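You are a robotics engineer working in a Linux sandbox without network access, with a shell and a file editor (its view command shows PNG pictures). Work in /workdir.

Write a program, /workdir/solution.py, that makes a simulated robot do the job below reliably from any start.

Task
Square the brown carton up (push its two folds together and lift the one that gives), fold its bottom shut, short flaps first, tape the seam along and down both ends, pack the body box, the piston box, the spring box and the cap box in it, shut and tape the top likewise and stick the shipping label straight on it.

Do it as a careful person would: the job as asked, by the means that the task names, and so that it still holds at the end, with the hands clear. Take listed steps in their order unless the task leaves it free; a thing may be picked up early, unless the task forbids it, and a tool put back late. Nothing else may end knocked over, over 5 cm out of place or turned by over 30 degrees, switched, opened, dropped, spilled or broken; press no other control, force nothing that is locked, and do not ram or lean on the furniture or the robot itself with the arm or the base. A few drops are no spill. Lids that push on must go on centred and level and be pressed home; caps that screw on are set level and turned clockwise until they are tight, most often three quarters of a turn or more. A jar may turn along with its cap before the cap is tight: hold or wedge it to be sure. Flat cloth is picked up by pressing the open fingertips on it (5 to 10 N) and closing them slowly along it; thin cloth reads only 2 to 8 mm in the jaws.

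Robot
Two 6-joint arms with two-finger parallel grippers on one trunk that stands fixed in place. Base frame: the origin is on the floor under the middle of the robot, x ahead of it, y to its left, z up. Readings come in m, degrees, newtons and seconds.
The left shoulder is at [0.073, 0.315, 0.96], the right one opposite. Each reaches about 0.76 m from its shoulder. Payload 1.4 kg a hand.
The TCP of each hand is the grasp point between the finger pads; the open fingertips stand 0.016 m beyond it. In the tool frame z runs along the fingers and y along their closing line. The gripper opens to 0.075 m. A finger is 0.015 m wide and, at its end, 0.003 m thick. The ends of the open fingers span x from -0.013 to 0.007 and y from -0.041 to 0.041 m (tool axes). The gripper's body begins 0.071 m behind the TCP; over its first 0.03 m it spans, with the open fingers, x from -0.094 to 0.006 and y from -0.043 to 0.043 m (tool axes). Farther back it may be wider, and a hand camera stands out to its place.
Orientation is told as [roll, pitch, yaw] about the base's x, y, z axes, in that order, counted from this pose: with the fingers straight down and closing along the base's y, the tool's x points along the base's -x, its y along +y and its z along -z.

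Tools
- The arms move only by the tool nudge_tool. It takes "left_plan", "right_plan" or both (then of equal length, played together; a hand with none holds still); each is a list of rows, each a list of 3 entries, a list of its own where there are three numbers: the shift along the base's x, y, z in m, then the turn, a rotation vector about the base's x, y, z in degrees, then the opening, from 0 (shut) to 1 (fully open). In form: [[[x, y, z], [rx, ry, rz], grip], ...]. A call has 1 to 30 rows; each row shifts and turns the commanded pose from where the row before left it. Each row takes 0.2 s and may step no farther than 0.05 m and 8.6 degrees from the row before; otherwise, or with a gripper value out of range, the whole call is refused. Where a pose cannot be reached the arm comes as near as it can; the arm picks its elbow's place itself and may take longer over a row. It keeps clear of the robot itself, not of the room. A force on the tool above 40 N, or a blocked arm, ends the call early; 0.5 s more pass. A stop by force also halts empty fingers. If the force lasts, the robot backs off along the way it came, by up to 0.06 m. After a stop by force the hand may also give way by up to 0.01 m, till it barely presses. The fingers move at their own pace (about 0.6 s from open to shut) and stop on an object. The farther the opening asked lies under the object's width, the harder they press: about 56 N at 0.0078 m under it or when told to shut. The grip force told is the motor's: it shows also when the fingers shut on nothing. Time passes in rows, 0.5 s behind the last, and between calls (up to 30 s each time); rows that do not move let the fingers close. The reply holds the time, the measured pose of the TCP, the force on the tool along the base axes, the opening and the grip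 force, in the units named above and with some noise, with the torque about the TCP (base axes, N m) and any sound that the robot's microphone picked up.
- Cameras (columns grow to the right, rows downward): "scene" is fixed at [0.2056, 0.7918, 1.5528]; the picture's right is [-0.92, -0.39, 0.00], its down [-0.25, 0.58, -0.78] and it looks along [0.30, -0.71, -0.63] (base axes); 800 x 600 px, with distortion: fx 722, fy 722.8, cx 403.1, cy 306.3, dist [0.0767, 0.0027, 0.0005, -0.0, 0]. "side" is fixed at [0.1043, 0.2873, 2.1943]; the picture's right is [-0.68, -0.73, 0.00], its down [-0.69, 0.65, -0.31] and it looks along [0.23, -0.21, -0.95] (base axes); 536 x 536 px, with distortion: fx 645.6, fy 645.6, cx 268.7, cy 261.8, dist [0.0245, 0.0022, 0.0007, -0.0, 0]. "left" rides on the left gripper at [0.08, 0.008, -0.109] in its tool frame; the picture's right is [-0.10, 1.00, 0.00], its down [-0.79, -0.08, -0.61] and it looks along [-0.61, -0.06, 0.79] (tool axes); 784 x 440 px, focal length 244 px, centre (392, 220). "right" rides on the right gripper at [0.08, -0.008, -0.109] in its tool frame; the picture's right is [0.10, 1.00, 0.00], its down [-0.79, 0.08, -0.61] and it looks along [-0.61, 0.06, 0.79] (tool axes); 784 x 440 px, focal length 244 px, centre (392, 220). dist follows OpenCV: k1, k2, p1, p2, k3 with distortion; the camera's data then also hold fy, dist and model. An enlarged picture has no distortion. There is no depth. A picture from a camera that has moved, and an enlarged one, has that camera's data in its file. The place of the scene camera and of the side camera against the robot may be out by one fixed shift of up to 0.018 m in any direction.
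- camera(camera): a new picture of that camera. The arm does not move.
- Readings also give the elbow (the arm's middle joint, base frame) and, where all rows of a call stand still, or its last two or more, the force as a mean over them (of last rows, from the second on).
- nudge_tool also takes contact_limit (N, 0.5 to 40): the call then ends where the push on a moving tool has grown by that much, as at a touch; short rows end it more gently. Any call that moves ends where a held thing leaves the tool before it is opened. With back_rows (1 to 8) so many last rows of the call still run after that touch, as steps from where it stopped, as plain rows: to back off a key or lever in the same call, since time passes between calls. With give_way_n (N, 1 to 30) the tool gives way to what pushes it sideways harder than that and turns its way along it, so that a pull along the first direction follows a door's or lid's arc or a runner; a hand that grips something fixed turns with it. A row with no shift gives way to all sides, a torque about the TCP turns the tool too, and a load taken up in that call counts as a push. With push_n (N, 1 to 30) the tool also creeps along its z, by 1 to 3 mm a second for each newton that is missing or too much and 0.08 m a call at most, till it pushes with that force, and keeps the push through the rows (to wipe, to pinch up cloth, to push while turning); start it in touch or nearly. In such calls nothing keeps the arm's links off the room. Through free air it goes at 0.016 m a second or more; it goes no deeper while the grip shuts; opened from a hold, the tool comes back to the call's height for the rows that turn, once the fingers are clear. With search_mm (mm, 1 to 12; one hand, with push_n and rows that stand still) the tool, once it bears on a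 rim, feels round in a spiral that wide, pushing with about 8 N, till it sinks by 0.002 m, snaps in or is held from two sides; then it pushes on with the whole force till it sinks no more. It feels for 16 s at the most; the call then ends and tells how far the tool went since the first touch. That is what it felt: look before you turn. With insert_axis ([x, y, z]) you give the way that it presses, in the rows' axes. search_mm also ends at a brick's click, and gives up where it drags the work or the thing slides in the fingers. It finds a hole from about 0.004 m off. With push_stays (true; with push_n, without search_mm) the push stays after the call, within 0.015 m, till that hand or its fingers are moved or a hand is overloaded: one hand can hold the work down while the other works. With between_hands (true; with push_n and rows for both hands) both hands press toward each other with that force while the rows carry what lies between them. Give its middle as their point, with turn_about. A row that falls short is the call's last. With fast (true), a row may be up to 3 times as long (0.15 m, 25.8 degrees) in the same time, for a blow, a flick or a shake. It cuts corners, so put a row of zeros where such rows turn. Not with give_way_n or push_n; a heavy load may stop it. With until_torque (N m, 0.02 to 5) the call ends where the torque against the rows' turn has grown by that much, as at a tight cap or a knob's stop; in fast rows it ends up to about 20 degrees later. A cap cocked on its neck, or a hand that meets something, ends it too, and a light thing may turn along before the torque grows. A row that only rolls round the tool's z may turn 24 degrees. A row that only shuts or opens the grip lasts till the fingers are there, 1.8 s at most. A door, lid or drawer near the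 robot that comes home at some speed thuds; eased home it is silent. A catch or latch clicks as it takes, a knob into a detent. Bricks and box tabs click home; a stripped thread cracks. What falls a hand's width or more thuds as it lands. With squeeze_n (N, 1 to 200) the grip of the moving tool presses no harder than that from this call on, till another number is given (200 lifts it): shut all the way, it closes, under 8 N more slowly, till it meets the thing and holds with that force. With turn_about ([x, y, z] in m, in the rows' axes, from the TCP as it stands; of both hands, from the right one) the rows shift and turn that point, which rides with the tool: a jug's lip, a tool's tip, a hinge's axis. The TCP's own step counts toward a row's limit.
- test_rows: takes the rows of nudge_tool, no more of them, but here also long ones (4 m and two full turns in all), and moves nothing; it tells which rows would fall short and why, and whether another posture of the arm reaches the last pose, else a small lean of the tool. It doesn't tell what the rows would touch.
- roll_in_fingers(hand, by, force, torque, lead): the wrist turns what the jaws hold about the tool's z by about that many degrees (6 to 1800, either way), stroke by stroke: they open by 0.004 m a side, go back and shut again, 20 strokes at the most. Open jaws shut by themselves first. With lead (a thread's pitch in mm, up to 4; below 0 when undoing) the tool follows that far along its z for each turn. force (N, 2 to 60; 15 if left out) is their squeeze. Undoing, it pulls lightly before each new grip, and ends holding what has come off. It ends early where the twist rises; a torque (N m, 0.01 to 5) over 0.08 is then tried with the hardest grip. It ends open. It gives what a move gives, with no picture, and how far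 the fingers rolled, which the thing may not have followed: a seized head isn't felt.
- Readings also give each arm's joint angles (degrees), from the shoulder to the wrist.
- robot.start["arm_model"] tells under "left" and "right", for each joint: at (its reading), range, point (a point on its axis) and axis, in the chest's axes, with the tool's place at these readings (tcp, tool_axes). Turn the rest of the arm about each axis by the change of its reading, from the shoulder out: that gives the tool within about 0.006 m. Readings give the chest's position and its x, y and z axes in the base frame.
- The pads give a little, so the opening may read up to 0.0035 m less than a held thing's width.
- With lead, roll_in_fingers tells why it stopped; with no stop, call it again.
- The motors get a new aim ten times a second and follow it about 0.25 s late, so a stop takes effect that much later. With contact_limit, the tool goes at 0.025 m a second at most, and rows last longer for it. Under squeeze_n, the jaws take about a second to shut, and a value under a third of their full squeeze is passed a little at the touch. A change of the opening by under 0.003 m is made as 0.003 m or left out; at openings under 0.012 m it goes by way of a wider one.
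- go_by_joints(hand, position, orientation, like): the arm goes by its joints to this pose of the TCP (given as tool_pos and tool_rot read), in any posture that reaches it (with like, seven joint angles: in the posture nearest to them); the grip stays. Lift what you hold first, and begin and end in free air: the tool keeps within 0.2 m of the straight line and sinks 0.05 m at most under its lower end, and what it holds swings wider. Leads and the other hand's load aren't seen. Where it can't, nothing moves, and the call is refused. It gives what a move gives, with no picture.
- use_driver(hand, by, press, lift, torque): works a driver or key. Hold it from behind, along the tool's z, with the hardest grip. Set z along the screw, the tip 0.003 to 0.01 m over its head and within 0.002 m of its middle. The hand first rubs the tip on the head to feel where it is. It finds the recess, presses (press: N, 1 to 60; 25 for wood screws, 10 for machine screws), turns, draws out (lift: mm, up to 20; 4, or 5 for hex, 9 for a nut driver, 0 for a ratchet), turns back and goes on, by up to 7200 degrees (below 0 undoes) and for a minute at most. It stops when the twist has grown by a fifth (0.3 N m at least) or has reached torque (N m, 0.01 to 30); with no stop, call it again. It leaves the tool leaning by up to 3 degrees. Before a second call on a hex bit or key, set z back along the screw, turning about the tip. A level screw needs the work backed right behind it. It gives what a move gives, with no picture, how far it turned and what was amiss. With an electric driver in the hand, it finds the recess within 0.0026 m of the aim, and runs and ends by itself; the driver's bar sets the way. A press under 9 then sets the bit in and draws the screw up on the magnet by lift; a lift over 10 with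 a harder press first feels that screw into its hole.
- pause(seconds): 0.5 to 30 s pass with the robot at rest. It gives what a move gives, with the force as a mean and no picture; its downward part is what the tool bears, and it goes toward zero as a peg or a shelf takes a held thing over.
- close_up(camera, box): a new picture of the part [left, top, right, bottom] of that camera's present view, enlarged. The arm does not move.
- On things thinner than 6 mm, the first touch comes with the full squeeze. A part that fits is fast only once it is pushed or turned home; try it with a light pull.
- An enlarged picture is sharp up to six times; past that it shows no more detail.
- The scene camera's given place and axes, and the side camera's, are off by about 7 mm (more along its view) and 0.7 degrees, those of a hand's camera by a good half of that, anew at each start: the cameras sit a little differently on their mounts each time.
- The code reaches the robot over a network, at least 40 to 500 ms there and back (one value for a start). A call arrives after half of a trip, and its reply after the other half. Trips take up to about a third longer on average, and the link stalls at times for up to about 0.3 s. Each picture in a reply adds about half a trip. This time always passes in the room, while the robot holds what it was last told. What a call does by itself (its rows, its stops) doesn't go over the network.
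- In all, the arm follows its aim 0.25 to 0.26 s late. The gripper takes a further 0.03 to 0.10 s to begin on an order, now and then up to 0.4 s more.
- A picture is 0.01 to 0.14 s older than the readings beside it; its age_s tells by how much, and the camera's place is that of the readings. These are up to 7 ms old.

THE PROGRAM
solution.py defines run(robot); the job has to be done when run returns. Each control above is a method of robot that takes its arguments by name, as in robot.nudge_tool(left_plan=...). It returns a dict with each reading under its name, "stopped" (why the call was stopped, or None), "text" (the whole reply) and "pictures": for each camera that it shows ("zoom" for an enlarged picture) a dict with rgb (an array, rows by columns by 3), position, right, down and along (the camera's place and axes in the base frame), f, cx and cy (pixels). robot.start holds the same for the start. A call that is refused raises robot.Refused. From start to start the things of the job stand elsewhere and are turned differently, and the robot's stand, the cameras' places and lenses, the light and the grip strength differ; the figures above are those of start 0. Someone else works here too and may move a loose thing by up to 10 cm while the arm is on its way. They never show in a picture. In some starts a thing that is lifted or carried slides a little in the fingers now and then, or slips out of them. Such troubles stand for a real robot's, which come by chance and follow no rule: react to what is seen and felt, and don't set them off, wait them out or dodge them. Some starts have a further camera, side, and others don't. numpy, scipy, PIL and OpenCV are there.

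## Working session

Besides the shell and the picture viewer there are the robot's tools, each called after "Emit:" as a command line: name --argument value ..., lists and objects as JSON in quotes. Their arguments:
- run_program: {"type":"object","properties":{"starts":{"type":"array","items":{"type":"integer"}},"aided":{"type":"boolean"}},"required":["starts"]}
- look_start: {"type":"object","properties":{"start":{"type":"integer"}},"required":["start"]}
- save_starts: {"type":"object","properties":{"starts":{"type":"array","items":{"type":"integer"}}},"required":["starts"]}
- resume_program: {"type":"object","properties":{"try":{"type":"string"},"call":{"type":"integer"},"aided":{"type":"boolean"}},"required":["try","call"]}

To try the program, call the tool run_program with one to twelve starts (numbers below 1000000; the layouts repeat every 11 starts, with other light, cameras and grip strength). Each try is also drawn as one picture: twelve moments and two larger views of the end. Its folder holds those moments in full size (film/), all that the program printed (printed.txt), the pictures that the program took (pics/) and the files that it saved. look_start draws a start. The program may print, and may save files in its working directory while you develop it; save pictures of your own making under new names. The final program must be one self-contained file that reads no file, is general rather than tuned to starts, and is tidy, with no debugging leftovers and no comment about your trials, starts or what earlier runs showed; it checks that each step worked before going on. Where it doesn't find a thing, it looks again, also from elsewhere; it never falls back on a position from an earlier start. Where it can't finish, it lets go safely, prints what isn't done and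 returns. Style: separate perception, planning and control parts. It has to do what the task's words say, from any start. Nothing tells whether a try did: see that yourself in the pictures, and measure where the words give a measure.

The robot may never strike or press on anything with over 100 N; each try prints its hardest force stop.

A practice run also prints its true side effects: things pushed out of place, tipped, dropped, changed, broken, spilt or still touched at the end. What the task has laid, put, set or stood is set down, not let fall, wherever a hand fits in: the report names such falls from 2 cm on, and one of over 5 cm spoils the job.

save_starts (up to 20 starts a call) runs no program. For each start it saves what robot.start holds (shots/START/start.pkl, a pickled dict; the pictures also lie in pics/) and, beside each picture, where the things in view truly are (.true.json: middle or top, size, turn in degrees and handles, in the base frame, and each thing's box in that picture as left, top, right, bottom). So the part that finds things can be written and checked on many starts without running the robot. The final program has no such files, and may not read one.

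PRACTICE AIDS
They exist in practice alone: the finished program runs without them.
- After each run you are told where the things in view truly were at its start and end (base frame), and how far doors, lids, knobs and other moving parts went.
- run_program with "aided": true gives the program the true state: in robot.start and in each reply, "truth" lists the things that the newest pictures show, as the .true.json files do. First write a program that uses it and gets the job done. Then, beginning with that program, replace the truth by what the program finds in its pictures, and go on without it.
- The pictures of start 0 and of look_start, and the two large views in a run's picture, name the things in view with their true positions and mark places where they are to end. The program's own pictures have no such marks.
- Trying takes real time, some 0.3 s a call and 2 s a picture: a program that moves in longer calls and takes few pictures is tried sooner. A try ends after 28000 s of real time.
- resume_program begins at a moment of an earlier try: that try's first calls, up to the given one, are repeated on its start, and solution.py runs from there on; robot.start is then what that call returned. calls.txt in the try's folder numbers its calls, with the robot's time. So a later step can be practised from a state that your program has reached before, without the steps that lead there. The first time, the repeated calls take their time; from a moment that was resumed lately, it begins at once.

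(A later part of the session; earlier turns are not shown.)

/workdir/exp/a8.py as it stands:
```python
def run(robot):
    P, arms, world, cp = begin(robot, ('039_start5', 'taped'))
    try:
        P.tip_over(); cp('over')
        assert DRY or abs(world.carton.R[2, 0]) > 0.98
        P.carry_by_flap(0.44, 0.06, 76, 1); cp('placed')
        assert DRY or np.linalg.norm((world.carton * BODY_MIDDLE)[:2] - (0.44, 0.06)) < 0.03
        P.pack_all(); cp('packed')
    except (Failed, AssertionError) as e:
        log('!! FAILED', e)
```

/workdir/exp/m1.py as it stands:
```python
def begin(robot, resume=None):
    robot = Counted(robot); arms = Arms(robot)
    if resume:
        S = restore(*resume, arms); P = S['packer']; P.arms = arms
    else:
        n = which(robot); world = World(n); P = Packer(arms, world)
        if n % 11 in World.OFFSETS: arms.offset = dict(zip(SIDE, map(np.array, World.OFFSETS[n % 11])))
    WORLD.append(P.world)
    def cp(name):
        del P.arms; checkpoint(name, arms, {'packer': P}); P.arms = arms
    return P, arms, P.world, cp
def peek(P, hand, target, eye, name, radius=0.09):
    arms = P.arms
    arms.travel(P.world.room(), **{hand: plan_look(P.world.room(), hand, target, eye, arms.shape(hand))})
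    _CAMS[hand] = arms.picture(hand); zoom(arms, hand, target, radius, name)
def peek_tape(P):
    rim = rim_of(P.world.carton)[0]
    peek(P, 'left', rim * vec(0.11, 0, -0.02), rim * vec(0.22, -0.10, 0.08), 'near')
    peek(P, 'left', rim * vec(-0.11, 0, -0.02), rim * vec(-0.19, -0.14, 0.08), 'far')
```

```bash
cd /workdir && ls && wc -l src/*.py exp/m1.py exp/a8.py
```

```text
__pycache__
exp
old
pics
runs
shots
solution.py
src
start0
tmp
tools
   198 src/control.py
    89 src/dev.py
   205 src/geom.py
    10 src/keys.py
    49 src/model.py
   648 src/plan.py
   188 src/space.py
   415 src/steps.py
   189 src/vision.py
    70 src/world_dev.py
    19 exp/m1.py
    10 exp/a8.py
  2090 total
```

```bash
cd /workdir && cat src/steps.py
```

```text
# ---------------------------------------------------------------------------
# Control: the steps of the job
# ---------------------------------------------------------------------------

GUN_WEIGHT, CARTON_WEIGHT, GOODS_WEIGHT = 3.3, 1.0, 1.0
SPRING_BACK = 56.0


class Packer:
    def __init__(self, arms, world):
        self.arms, self.world = arms, world
        self.stand = self.taping_grasp = None

    def approach(self, grips, **goals):
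        """Travel to free poses near the given ones; each goal is a pose and the way to stand off from it."""
        room = self.world.room()
        self.arms.travel(room, **{hand: standing_off(room, hand, *goal, hand_spheres(grips[hand] * FULL_OPENING)) for hand, goal in goals.items()},
                         grips=grips)

    def withdraw(self, **shifts):
        """Take the hands off the work, each about this way."""
        arms, room = self.arms, self.world.room()
        arms.move(**{hand: standing_off(room, hand, arms.goal[hand][0], shift, arms.shape(hand)) for hand, shift in shifts.items()}, step=0.02)

    # The tape gun

    def take_gun(self, grasp):
        arms, world = self.arms, self.world
        hand = world.gun * grasp
        arms.travel(world.room(), right=hand.shifted(0.075 * Z), grips={'right': GUN_GRIP})
        arms.move(right=hand, step=0.02)
        arms.settle('right', within=0.003)
        arms.set_grip(right=0)
        if not 0.014 < arms.width('right') < 0.03:
            raise Failed('the tape gun is not in the hand')
        self.gun_in_hand = arms.pose('right').inv() * world.gun
        arms.held['right'] = placed(self.gun_in_hand, GUN_SPHERES)
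        arms.load['right'] = self.gun_in_hand.p, GUN_WEIGHT
        world.gun = None
        arms.move(right=[arms.pose('right').shifted(0.02 * Z), hand.shifted(0.085 * Z)], step=0.015)

    def put_gun(self, pose):
        arms, world = self.arms, self.world
        hand = pose * self.gun_in_hand.inv()
        arms.travel(world.room(), right=hand.shifted(0.085 * Z))
        arms.move(right=hand.shifted(0.012 * Z), step=0.02)
        arms.settle('right', within=0.004)
        arms.load['right'] = self.gun_in_hand.p, 0.0
        arms.move(right=hand, step=0.005)
        arms.load['right'] = arms.held['right'] = None
        world.gun = pose
        arms.set_grip(right=GUN_GRIP)
        arms.move(right=hand.shifted(0.075 * Z))

    def turn_gun_round(self):
        """Leave the gun at its stand, where the hand can take it the way round that taping needs."""
        world = self.world
        self.stand, self.taping_grasp = plan_gun_stand(world)
        place, grasp = plan_gun_turn(world, self.taping_grasp)
        self.arms.travel(world.room(), left=REST['left'], grips={'left': 0})
        self.take_gun(grasp)
        self.put_gun(place)
        world.see_gun(self.arms)
        self.take_gun(self.taping_grasp)
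        self.put_gun(self.stand)
        world.see_gun(self.arms)

    # Squaring the carton up

    def drag_blank(self, goal):
        arms, world = self.arms, self.world
        plan = Dragging.plan(world, goal)
        arms.travel(world.room(), **{hand: plan.hand(hand, 0, 0.05) for hand in SIDE}, grips={'left': 0, 'right': 0})
        arms.move(**{hand: [plan.hand(hand, 0, 0.005), (plan.hand(hand, 0), -5 * Z)] for hand in SIDE}, step=0.015)
        shares = np.linspace(0, 1, 9)
        ways = {hand: [plan.hand(hand, share) for share in shares] for hand in SIDE}
        arms.move(**{hand: [(b, -5 * Z + 2.2 * (b.p - a.p) / (a.gap(b)[0] + 1e-4)) for a, b in zip(way, way[1:])]
                     for hand, way in ways.items()}, step=0.012)
        here = {hand: arms.pose(hand) for hand in SIDE}
        arms.move(**{hand: [(pose, -3 * Z), pose.shifted(0.05 * Z)] for hand, pose in here.items()})
        world.carton = goal

    def place_blank(self):
        world = self.world
        world.see_carton(self.arms)
        goal = plan_blank(world)
        for _ in range(4):
            distance, angle = (world.carton * Pose(BLANK_MIDDLE)).gap(goal * Pose(BLANK_MIDDLE))
            log('   blank off', distance, angle)  #DEV
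            if distance < 0.009 and angle < 4:
                return
            self.drag_blank(goal)
            world.see_carton(self.arms)

    def lift_fold(self, plan, openings):
        """Lead the right-hand fold along its arc: pushed toward the other fold at first, then round."""
        def force(opening):
            radial = rot(Y, -opening) @ X
            return plan.carton.R @ (min(3.0, 0.5 + opening / 14) * cross(radial, Y) - np.interp(opening, (0, 40, 100), (6, 2, 0)) * radial)

        self.arms.point['right'] = OUTER_TIP
        self.arms.move(right=[(plan.fold(opening), force(opening)) for opening in openings], step=0.01)
        self.arms.point['right'] = FINGERTIP

    def square_up(self):
        arms, world = self.arms, self.world
        plan = Squaring.plan(world)
        beside = vec(0.014, 0, 0)
        arms.travel(world.room(), plan.pin(-0.025, 0.06), plan.fold(2, beside + 0.07 * Z), grips={'left': 0, 'right': 1})
        arms.move(plan.pin(-0.025, 0.012), plan.fold(2, beside + 0.014 * Z), step=0.015)
        arms.settle('left', 'right', within=0.003)
        arms.move((plan.pin(-0.025, -0.003), -2.5 * Z), (plan.fold(2, beside), -1.5 * Z), step=0.005)
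        table = arms.tip('left')[2] - TABLE_Z
        log('   table', table, (arms.pose('right') * OUTER_TIP)[2] - TABLE_Z)  #DEV
        arms.move([plan.pin(-0.025, table + 0.02), plan.pin(-0.012, table + 0.02), plan.pin(-0.012, table + 0.0075)], step=0.006)
        arms.settle('left')
        arms.move(plan.pin(0.011, table + 0.0075), step=0.005)
        arms.push(left=plan.carton.R @ Y - 3 * Z)
        log('   ledge', arms.tip('left')[2] - TABLE_Z - table)  #DEV
        arms.push(left=plan.carton.R @ Y - 15 * Z)
        world.see_carton(arms)
        plan.carton = world.carton
        arms.move(right=(plan.fold(2), plan.carton.R @ vec(-6, 0, -1.5)), step=0.005)
        self.lift_fold(plan, np.linspace(2, 30, 6)[1:])
        world.see_carton(arms)
        if world.opening < 15:
            raise Failed('the carton did not open')
        start, last = 30, 138
        for _ in range(3):
            self.lift_fold(plan, np.linspace(start, last, 10)[1:])
            world.see_carton(arms)
            arms.move(right=[plan.fold(opening) for opening in np.linspace(last, 90, 5)[1:]] + [plan.fold(85, (0.025, 0, 0.01))], step=0.02)
            world.see_carton(arms)
            if world.opening > 87:
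                break
            start = world.opening - 10
        arms.push(left=-1 * Z)
        arms.move(arms.pose('left').shifted(0.03 * Z).backed(0.04), plan.fold(85, (0.04, 0, 0.05)))
        world.see_carton(arms)

    # Turning the carton over

    def carry_by_flap(self, *place):
        """Take the carton by a flap and stand it at a place (x, y, heading of the seam, upper end)."""
        arms, world = self.arms, self.world
        plan, _ = FlapCarrying.plan(world, *place)
        hand = plan.hand_name
        arms.travel(world.room(), **{OTHER[hand]: REST[OTHER[hand]], hand: plan.hand(0, 0, 0.055)}, grips={hand: FLAP_GRIP})
        arms.move(**{hand: plan.hand(0, 0)}, step=0.015)
        arms.settle(hand, within=0.002)
        arms.set_grip(**{hand: 0})
        log('   flap grip', arms.width(hand))  #DEV
        arms.load[hand] = plan.grasp.inv().p, CARTON_WEIGHT
        arms.move(**{hand: [plan.hand(share) for share in np.linspace(0, 1, 13)]}, step=0.02)
        world.see_carton(arms)  #DEV
        arms.settle(hand, within=0.003)
        arms.load[hand] = None
        arms.move(**{hand: plan.hand(1, -0.001)}, step=0.008)
        world.see_carton(arms)  #DEV
        arms.set_grip(**{hand: FLAP_GRIP})
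        arms.move(**{hand: plan.hand(1, 0, 0.05)}, step=0.02)
        world.carton = plan.goal
        world.see_carton(arms)

    def tip_over(self):
        """Lay the carton from its open end on to a short wall."""
        arms, world = self.arms, self.world
        plan, _ = Tipping.plan(world)

        def pinch(stages, squeeze=8.0, **pace):
            hands = [plan.hands(*stage) for stage in stages]
            arms.move([(left, -squeeze * across) for left, _, across in hands], [(right, squeeze * across) for _, right, across in hands], **pace)

        left, right, across = plan.hands(0)
        self.approach({'left': 1, 'right': 1}, left=(left, 0.015 * Z + 0.025 * across), right=(right, 0.015 * Z - 0.025 * across))
        arms.point = {'left': pad_of(left.R, -across), 'right': pad_of(right.R, across)}
        pinch([(0, 0, 0.008)], 0, step=0.015)
        arms.settle('left', 'right', within=0.002)
        pinch([(0,)], 1.5, step=0.004)
        pinch([(0,)])
        arms.load = {hand: (arms.point[hand], CARTON_WEIGHT / 2) for hand in SIDE}
        for first, last, lift in ((0, 8, 0.0), (8, 30, 0.0), (30, plan.CREST, 0.002), (plan.CREST, 70, 0.002), (70, 90, 0.003)):
            pinch([(tilt, lift) for tilt in np.linspace(first, last, 8)[1:]], step=0.01)
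            world.see_carton(arms)  #DEV
            c = plan.body(last) * plan.carton; log('      want', c.p, c.R[:, 0], c.R[:, 1], *[(1000 * ((world.carton * Pose(BODY_MIDDLE)).inv() * arms.tip(h))).round() for h in SIDE])  #DEV
        arms.load = {hand: None for hand in SIDE}
        pinch([(90, -0.005)], step=0.004)
        pinch([(90, -0.003, 0), (90, 0, 0.012)], 0, step=0.008)
        arms.point = {hand: FINGERTIP for hand in SIDE}
        world.carton, across = plan.body(90) * plan.carton, plan.hands(90)[2]
        self.withdraw(left=0.015 * Z + 0.02 * across, right=0.015 * Z - 0.02 * across)
        world.see_carton(arms)

    # Folding

    def reach_flaps(self, plan, **radii):
        arms = self.arms
        starts = {hand: plan.hand(hand, 0, 0.008, radii.get(hand))[0] for hand in SIDE}
        self.approach({hand: opening / FULL_OPENING for hand, opening in plan.OPENINGS.items()}, **{hand: (pose, 0.02 * plan.rim.R @ plan.way(hand)) for hand, pose in starts.items()})
        arms.move(**starts, step=0.012)
        arms.settle('left', 'right', within=0.003)

    def bend(self, plan, hands, steady=None):
        """Fold the flaps of these hands, always aiming a little beyond where they have got to.
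        `steady` holds the pose and the force of the other hand if that stays; it takes up the push."""
        arms = self.arms
        fold, shift, strength, axis = -8, np.zeros(3), 0.9, plan.rim.R @ plan.AXIS
        for _ in range(16):
            goal = min(fold + 12, plan.last)
            keys = {hand: (pose.shifted(shift), strength * force) for hand in hands for pose, force in [plan.hand(hand, goal)]}
            if steady:
                keys[OTHER[hands[0]]] = steady[0], steady[1] - axis * (axis @ keys[hands[0]][1])
            if not arms.move(**keys, hold=0):
                break
            if steady:
                shift = axis * (axis @ (arms.tip(OTHER[hands[0]]) - steady[0] * FINGERTIP))
            fold = np.mean([plan.fold_at(hand, arms.tip(hand) - shift) for hand in hands])
            strength = np.clip(strength + 0.018 * (goal - fold), 0.5, 1.8)
            log('        goal', goal, 'fold', fold, 'shift', round(1000 * (shift @ axis)), 'strength', strength)  #DEV
            self.world.see_carton(arms)  #DEV
            if fold > plan.last - 5:
                return
        raise Failed('a flap does not fold')

    def fold_short_flaps(self):
        arms, world = self.arms, self.world
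        last = 143 if rim_of(world.carton)[1] < 0 else 133
        plan, _ = ShortFolding.plan(world, last)
        self.reach_flaps(plan)
        self.bend(plan, list(SIDE))
        arms.wait(8)
        arms.move(*([plan.hand(hand, fold)[0] for fold in np.linspace(last, 65, 5)[1:]] for hand in SIDE), step=0.02)
        world.flaps.update({upper_flap(world.carton, way): last - SPRING_BACK for way in (X, -X)})
        self.withdraw(left=0.02 * Z, right=0.02 * Z)
        world.see_carton(arms)

    def fold_long_flaps(self):
        arms, world = self.arms, self.world
        plan, _ = LongFolding.plan(world, 90)
        self.reach_flaps(plan, left=plan.BRACE)
        self.bend(plan, ['right'], (plan.hand('left', 8, 0, plan.BRACE)[0], NO_FORCE))
        inward = -plan.rim.R @ plan.way('right')
        arms.push(left=NO_FORCE, right=-8 * Z)
        hook = arms.pose('right')
        hook = hook.shifted((FULL_OPENING - plan.HOOK) / 2 * np.sign(hook.R[:, 1] @ inward) * hook.R[:, 1])
        arms.move((arms.pose('left'), -4 * inward), (hook, 4 * inward - 8 * Z), {'right': plan.HOOK / FULL_OPENING}, step=0.005)
        world.see_carton(arms)  #DEV
        arms.move(arms.pose('left').shifted(0.006 * inward), (arms.pose('right'), -9 * Z), step=0.012)
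        world.see_carton(arms)
        plan.rim = rim_of(world.carton)[0]
        arms.move(plan.hand('left', 0, 0.006)[0], step=0.012)
        self.bend(plan, ['left'], (arms.pose('right'), -9 * Z))
        arms.push(left=-9 * Z, right=-9 * Z)
        world.see_carton(arms)
        plan.rim = rim_of(world.carton)[0]
        arms.wait(12)
        arms.move(left=[plan.hand('left', fold, 0.004)[0] for fold in (70, 50, 30)], step=0.015)
        world.flaps.update({upper_flap(world.carton, plan.way(hand)): fold for hand, fold in (('left', 45), ('right', 90))})
        world.see_carton(arms)
        self.withdraw(left=plan.rim.R @ (0.02 * plan.way('left') + 0.015 * Z))
        arms.travel(world.room(), left=plan.seam_hand(40, 0.012)[0].shifted(0.015 * Z), grips={'left': SEAM_OPENING / FULL_OPENING})
        extra = {}
        for fold in np.linspace(40, 90, 6):
            pose, push = plan.seam_hand(fold)
            arms.steer({'left': (pose, 6.0 * push * max(0, fold - 52) / 38)}, extra, 4.0)
        world.see_carton(arms)  #DEV
        self.seam_hold = plan.seam_hand(90)[0]
        arms.move(left=(self.seam_hold, -15 * Z))
        world.flaps.update({upper_flap(world.carton, way): 90 for way in (Y, -Y)})
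        arms.push(right=NO_FORCE)
        arms.move(right=arms.pose('right').shifted(0.008 * Z - 0.012 * inward))
        self.withdraw(right=0.035 * Z - 0.02 * inward)
        world.see_carton(arms)

    # Packing

    def take_goods(self, name, grasp):
        arms, world = self.arms, self.world
        hand = world.goods[name] * grasp
        arms.travel(world.room(), left=hand.shifted(0.05 * Z), grips={'left': GOODS_WIDE / FULL_OPENING})
        arms.move(left=hand, step=0.015)
        arms.settle('left', within=0.002)
        arms.move(grips={'left': 0}, hold=5, squeeze_n=25)
        if not 0.04 < arms.width('left') < 0.054 and not DRY:
            raise Failed('the %s is not in the hand' % name)
        del world.goods[name]
        arms.held['left'], arms.load['left'] = placed(grasp.inv(), GOODS_SPHERES), (grasp.inv().p, GOODS_WEIGHT)
        arms.move(left=hand.shifted(0.055 * Z), step=0.015)

    def leave_goods(self, hand, sink, opening):
        """From this pose, lower the held box on to what is under it and let go."""
        arms = self.arms
        arms.settle('left', within=0.002)
        arms.held['left'] = arms.load['left'] = None
        arms.move(left=hand.shifted(-sink * Z), step=0.005)
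        arms.move(grips={'left': opening / FULL_OPENING}, hold=2, squeeze_n=200)

    def pack(self, name, quarter):
        arms, world = self.arms, self.world
        plan, _ = Packing.plan(world, name, quarter)
        facing, mark = plan_goods_grasp(world, name, plan.hold)
        if mark < 0.2:
            place, grasp = plan_goods_turn(world, name, plan.hold)
            self.take_goods(name, grasp)
            arms.move(left=[(place * grasp).shifted(lift * Z) for lift in (0.055, 0.008)], step=0.02)
            self.leave_goods(arms.goal['left'][0], 0.009, GOODS_WIDE)
            arms.move(left=(place * grasp).shifted(0.05 * Z))
            world.goods[name] = place
            world.see_goods(arms)
            facing, mark = plan_goods_grasp(world, name, plan.hold)
        self.take_goods(name, goods_grasp(facing, *plan.hold))
        way = [plan.box(share) * plan.grasp for share in np.linspace(0, 1, 7)]
        arms.travel(world.room(), left=way[0].shifted(0.01 * Z))
        arms.move(left=way[:2], step=0.015)
        arms.settle('left', within=0.002)
        arms.move(left=way[2:], step=0.012)
        zoom(arms, 'side', world.carton * BODY_MIDDLE + 0.07 * Z, 0.17, 'z%03d' % _N[0])  #DEV
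        self.leave_goods(way[-1], plan.HOVER + 0.002, GOODS_NARROW)
        world.goods[name] = plan.rest
        arms.move(left=way[:0:-1], step=0.02)
        log('      want', plan.rest.p)  #DEV
        world.see_goods(arms)
        world.see_carton(arms)

    def pack_all(self):
        self.arms.travel(self.world.room(), right=REST['right'])
        names = sorted(GOODS, key=lambda name: np.linalg.norm(self.world.goods[name].p - arm_base('left')))
        for name, quarter in zip(names, itertools.product((1, -1), repeat=2)):
            self.pack(name, quarter)

    # Taping

    def roll(self, plan, *stations, step=0.006, **keys):
        """Lead the roller through stations (place, height, force in the rim's axes). Gives its miss at the last one."""
        way = [(plan.hand(place, height), plan.rim.R @ force) for place, height, force in stations]
        if not self.arms.move(right=way, step=step, **keys):
            raise Failed('the tape gun was stopped')
        place = plan.rim.inv() * self.arms.tip('right')
        miss = place - plan.shift - (stations[-1][0], 0, stations[-1][1])
        plan.shift[1] = np.clip(plan.shift[1] - 0.6 * place[1], -0.01, 0.01)
        log('        roller', 1000 * place, 'shift', 1000 * plan.shift)  #DEV
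        if np.linalg.norm(miss) > 0.02 and not DRY:
            raise Failed('the roller has left its way')
        return miss

    def tape_far_end(self, plan):
        """Roll the tape up the far end and on to the top. The roller takes the corner lightly, or it would jump."""
        arms, wall, top, foot = self.arms, -plan.END, plan.TOP, -plan.DROP
        arms.travel(self.world.room(), right=plan.hand(wall - 0.025, foot + 0.03))
        arms.move(right=plan.hand(wall - 0.012, foot), step=0.015)
        arms.settle('right', within=0.002)
        hold, force = arms.goal['left']
        self.roll(plan, (wall, foot, 2 * X))
        arms.heard('rip')
        for press in (4.5, 6.0):
            plan.shift[0] += self.roll(plan, (wall, foot, press * X), (wall, -0.015, press * X), left=(hold, force - 2 * plan.rim.R[:, 0]))[0]
            if arms.heard('rip') or DRY:
                break
            self.roll(plan, (wall, foot, X))
        else:
            raise Failed('the tape does not take')
        self.roll(plan, (wall, -0.015, 1.5 * X), left=(hold, force))
        self.roll(plan, (wall - 0.002, -0.003, NO_FORCE), (wall, top + 0.003, NO_FORCE), (wall + 0.01, top + 0.008, NO_FORCE), (wall + 0.022, top + 0.006, NO_FORCE))
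        arms.settle('right', within=0.002)
        if self.roll(plan, (wall + 0.024, top, -2.5 * Z))[0] < -0.008:
            raise Failed('the roller is not on the top')
        plan.shift[2] += self.roll(plan, (wall + 0.027, top, -5 * Z), (-0.05, top, -6.5 * Z))[2]

    def tape_near_end(self, plan):
        """Take the roller round the near corner, roll the tape down that end and tip the blade into it."""
        arms, wall, top, foot = self.arms, plan.END, plan.TOP, -plan.DROP
        hold, force = arms.goal['left']
        plan.shift[2] += self.roll(plan, (wall - 0.024, top, -Z))[2]
        self.roll(plan, (wall - 0.01, top + 0.004, -0.5 * Z), (wall + 0.004, top, NO_FORCE), (wall + 0.009, -0.004, NO_FORCE), (wall + 0.009, -0.022, NO_FORCE))
        arms.settle('right', within=0.002)
        plan.shift[0] += self.roll(plan, (wall, -0.022, -2 * X))[0]
        self.roll(plan, (wall, -0.023, -4.5 * X), (wall, -0.04, -4.5 * X), left=(hold, force + 2 * plan.rim.R[:, 0]))
        self.roll(plan, (wall, foot, -4.5 * X))
        self.watch()  #DEV
        arms.heard('snap')
        for tilt in (46, 40, 34, 28):
            arms.move(right=(plan.hand(wall + 0.0004 * (46 - tilt), foot, tilt), -4.5 * plan.rim.R[:, 0]), turn=3)
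            log('        tilt', tilt, 1000 * (plan.rim.inv() * arms.tip('right')))  #DEV
            if arms.heard('snap') or DRY:
                break
        else:
            raise Failed('the tape is not cut')
        arms.push(left=force, right=NO_FORCE)
        arms.move(right=[plan.hand(wall + 0.03, foot, tilt), plan.hand(wall + 0.035, top + 0.025, tilt)], step=0.015)

    def tape_seam(self):
        arms, world = self.arms, self.world
        self.take_gun(self.taping_grasp)
        plan, _ = Taping.plan(world, self.gun_in_hand.inv(), self.seam_hold)
        arms.point['right'] = self.gun_in_hand * ROLLER
        self.tape_far_end(plan)
        arms.push(left=-2 * Z)
        lifted = arms.pose('left').shifted(0.03 * Z)
        arms.move(left=[lifted, plan.steady.shifted(0.03 * Z), plan.steady.shifted(0.004 * Z), (plan.steady, -14 * Z)], grips={'left': 0}, step=0.02)
        for place, press in ((0.0, 6.5), (0.05, 6.0), (plan.END - 0.024, 5.0)):
            self.roll(plan, (place, plan.TOP, -press * Z))
        self.tape_near_end(plan)
        arms.point['right'] = FINGERTIP
        arms.push(left=-1 * Z)
        arms.move(left=arms.pose('left').shifted(0.05 * Z))
        self.put_gun(self.stand)
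        self.watch()  #DEV

    def watch(self, name=None):  #DEV
        arms = self.arms; self.world.see_carton(arms); t = T['red tape gun']; g = arms.pose('right') * self.gun_in_hand  #DEV
        log('      gun true-FK', np.subtract(t['centre'], g.p), 'roller in rim', rim_of(self.world.carton)[0].inv() * (g * ROLLER), [k for k in T if 'tape' in k])  #DEV
        zoom(arms, 'scene', self.world.carton * BODY_MIDDLE + 0.07 * Z, 0.17, 'z%03d' % _N[0])  #DEV
```

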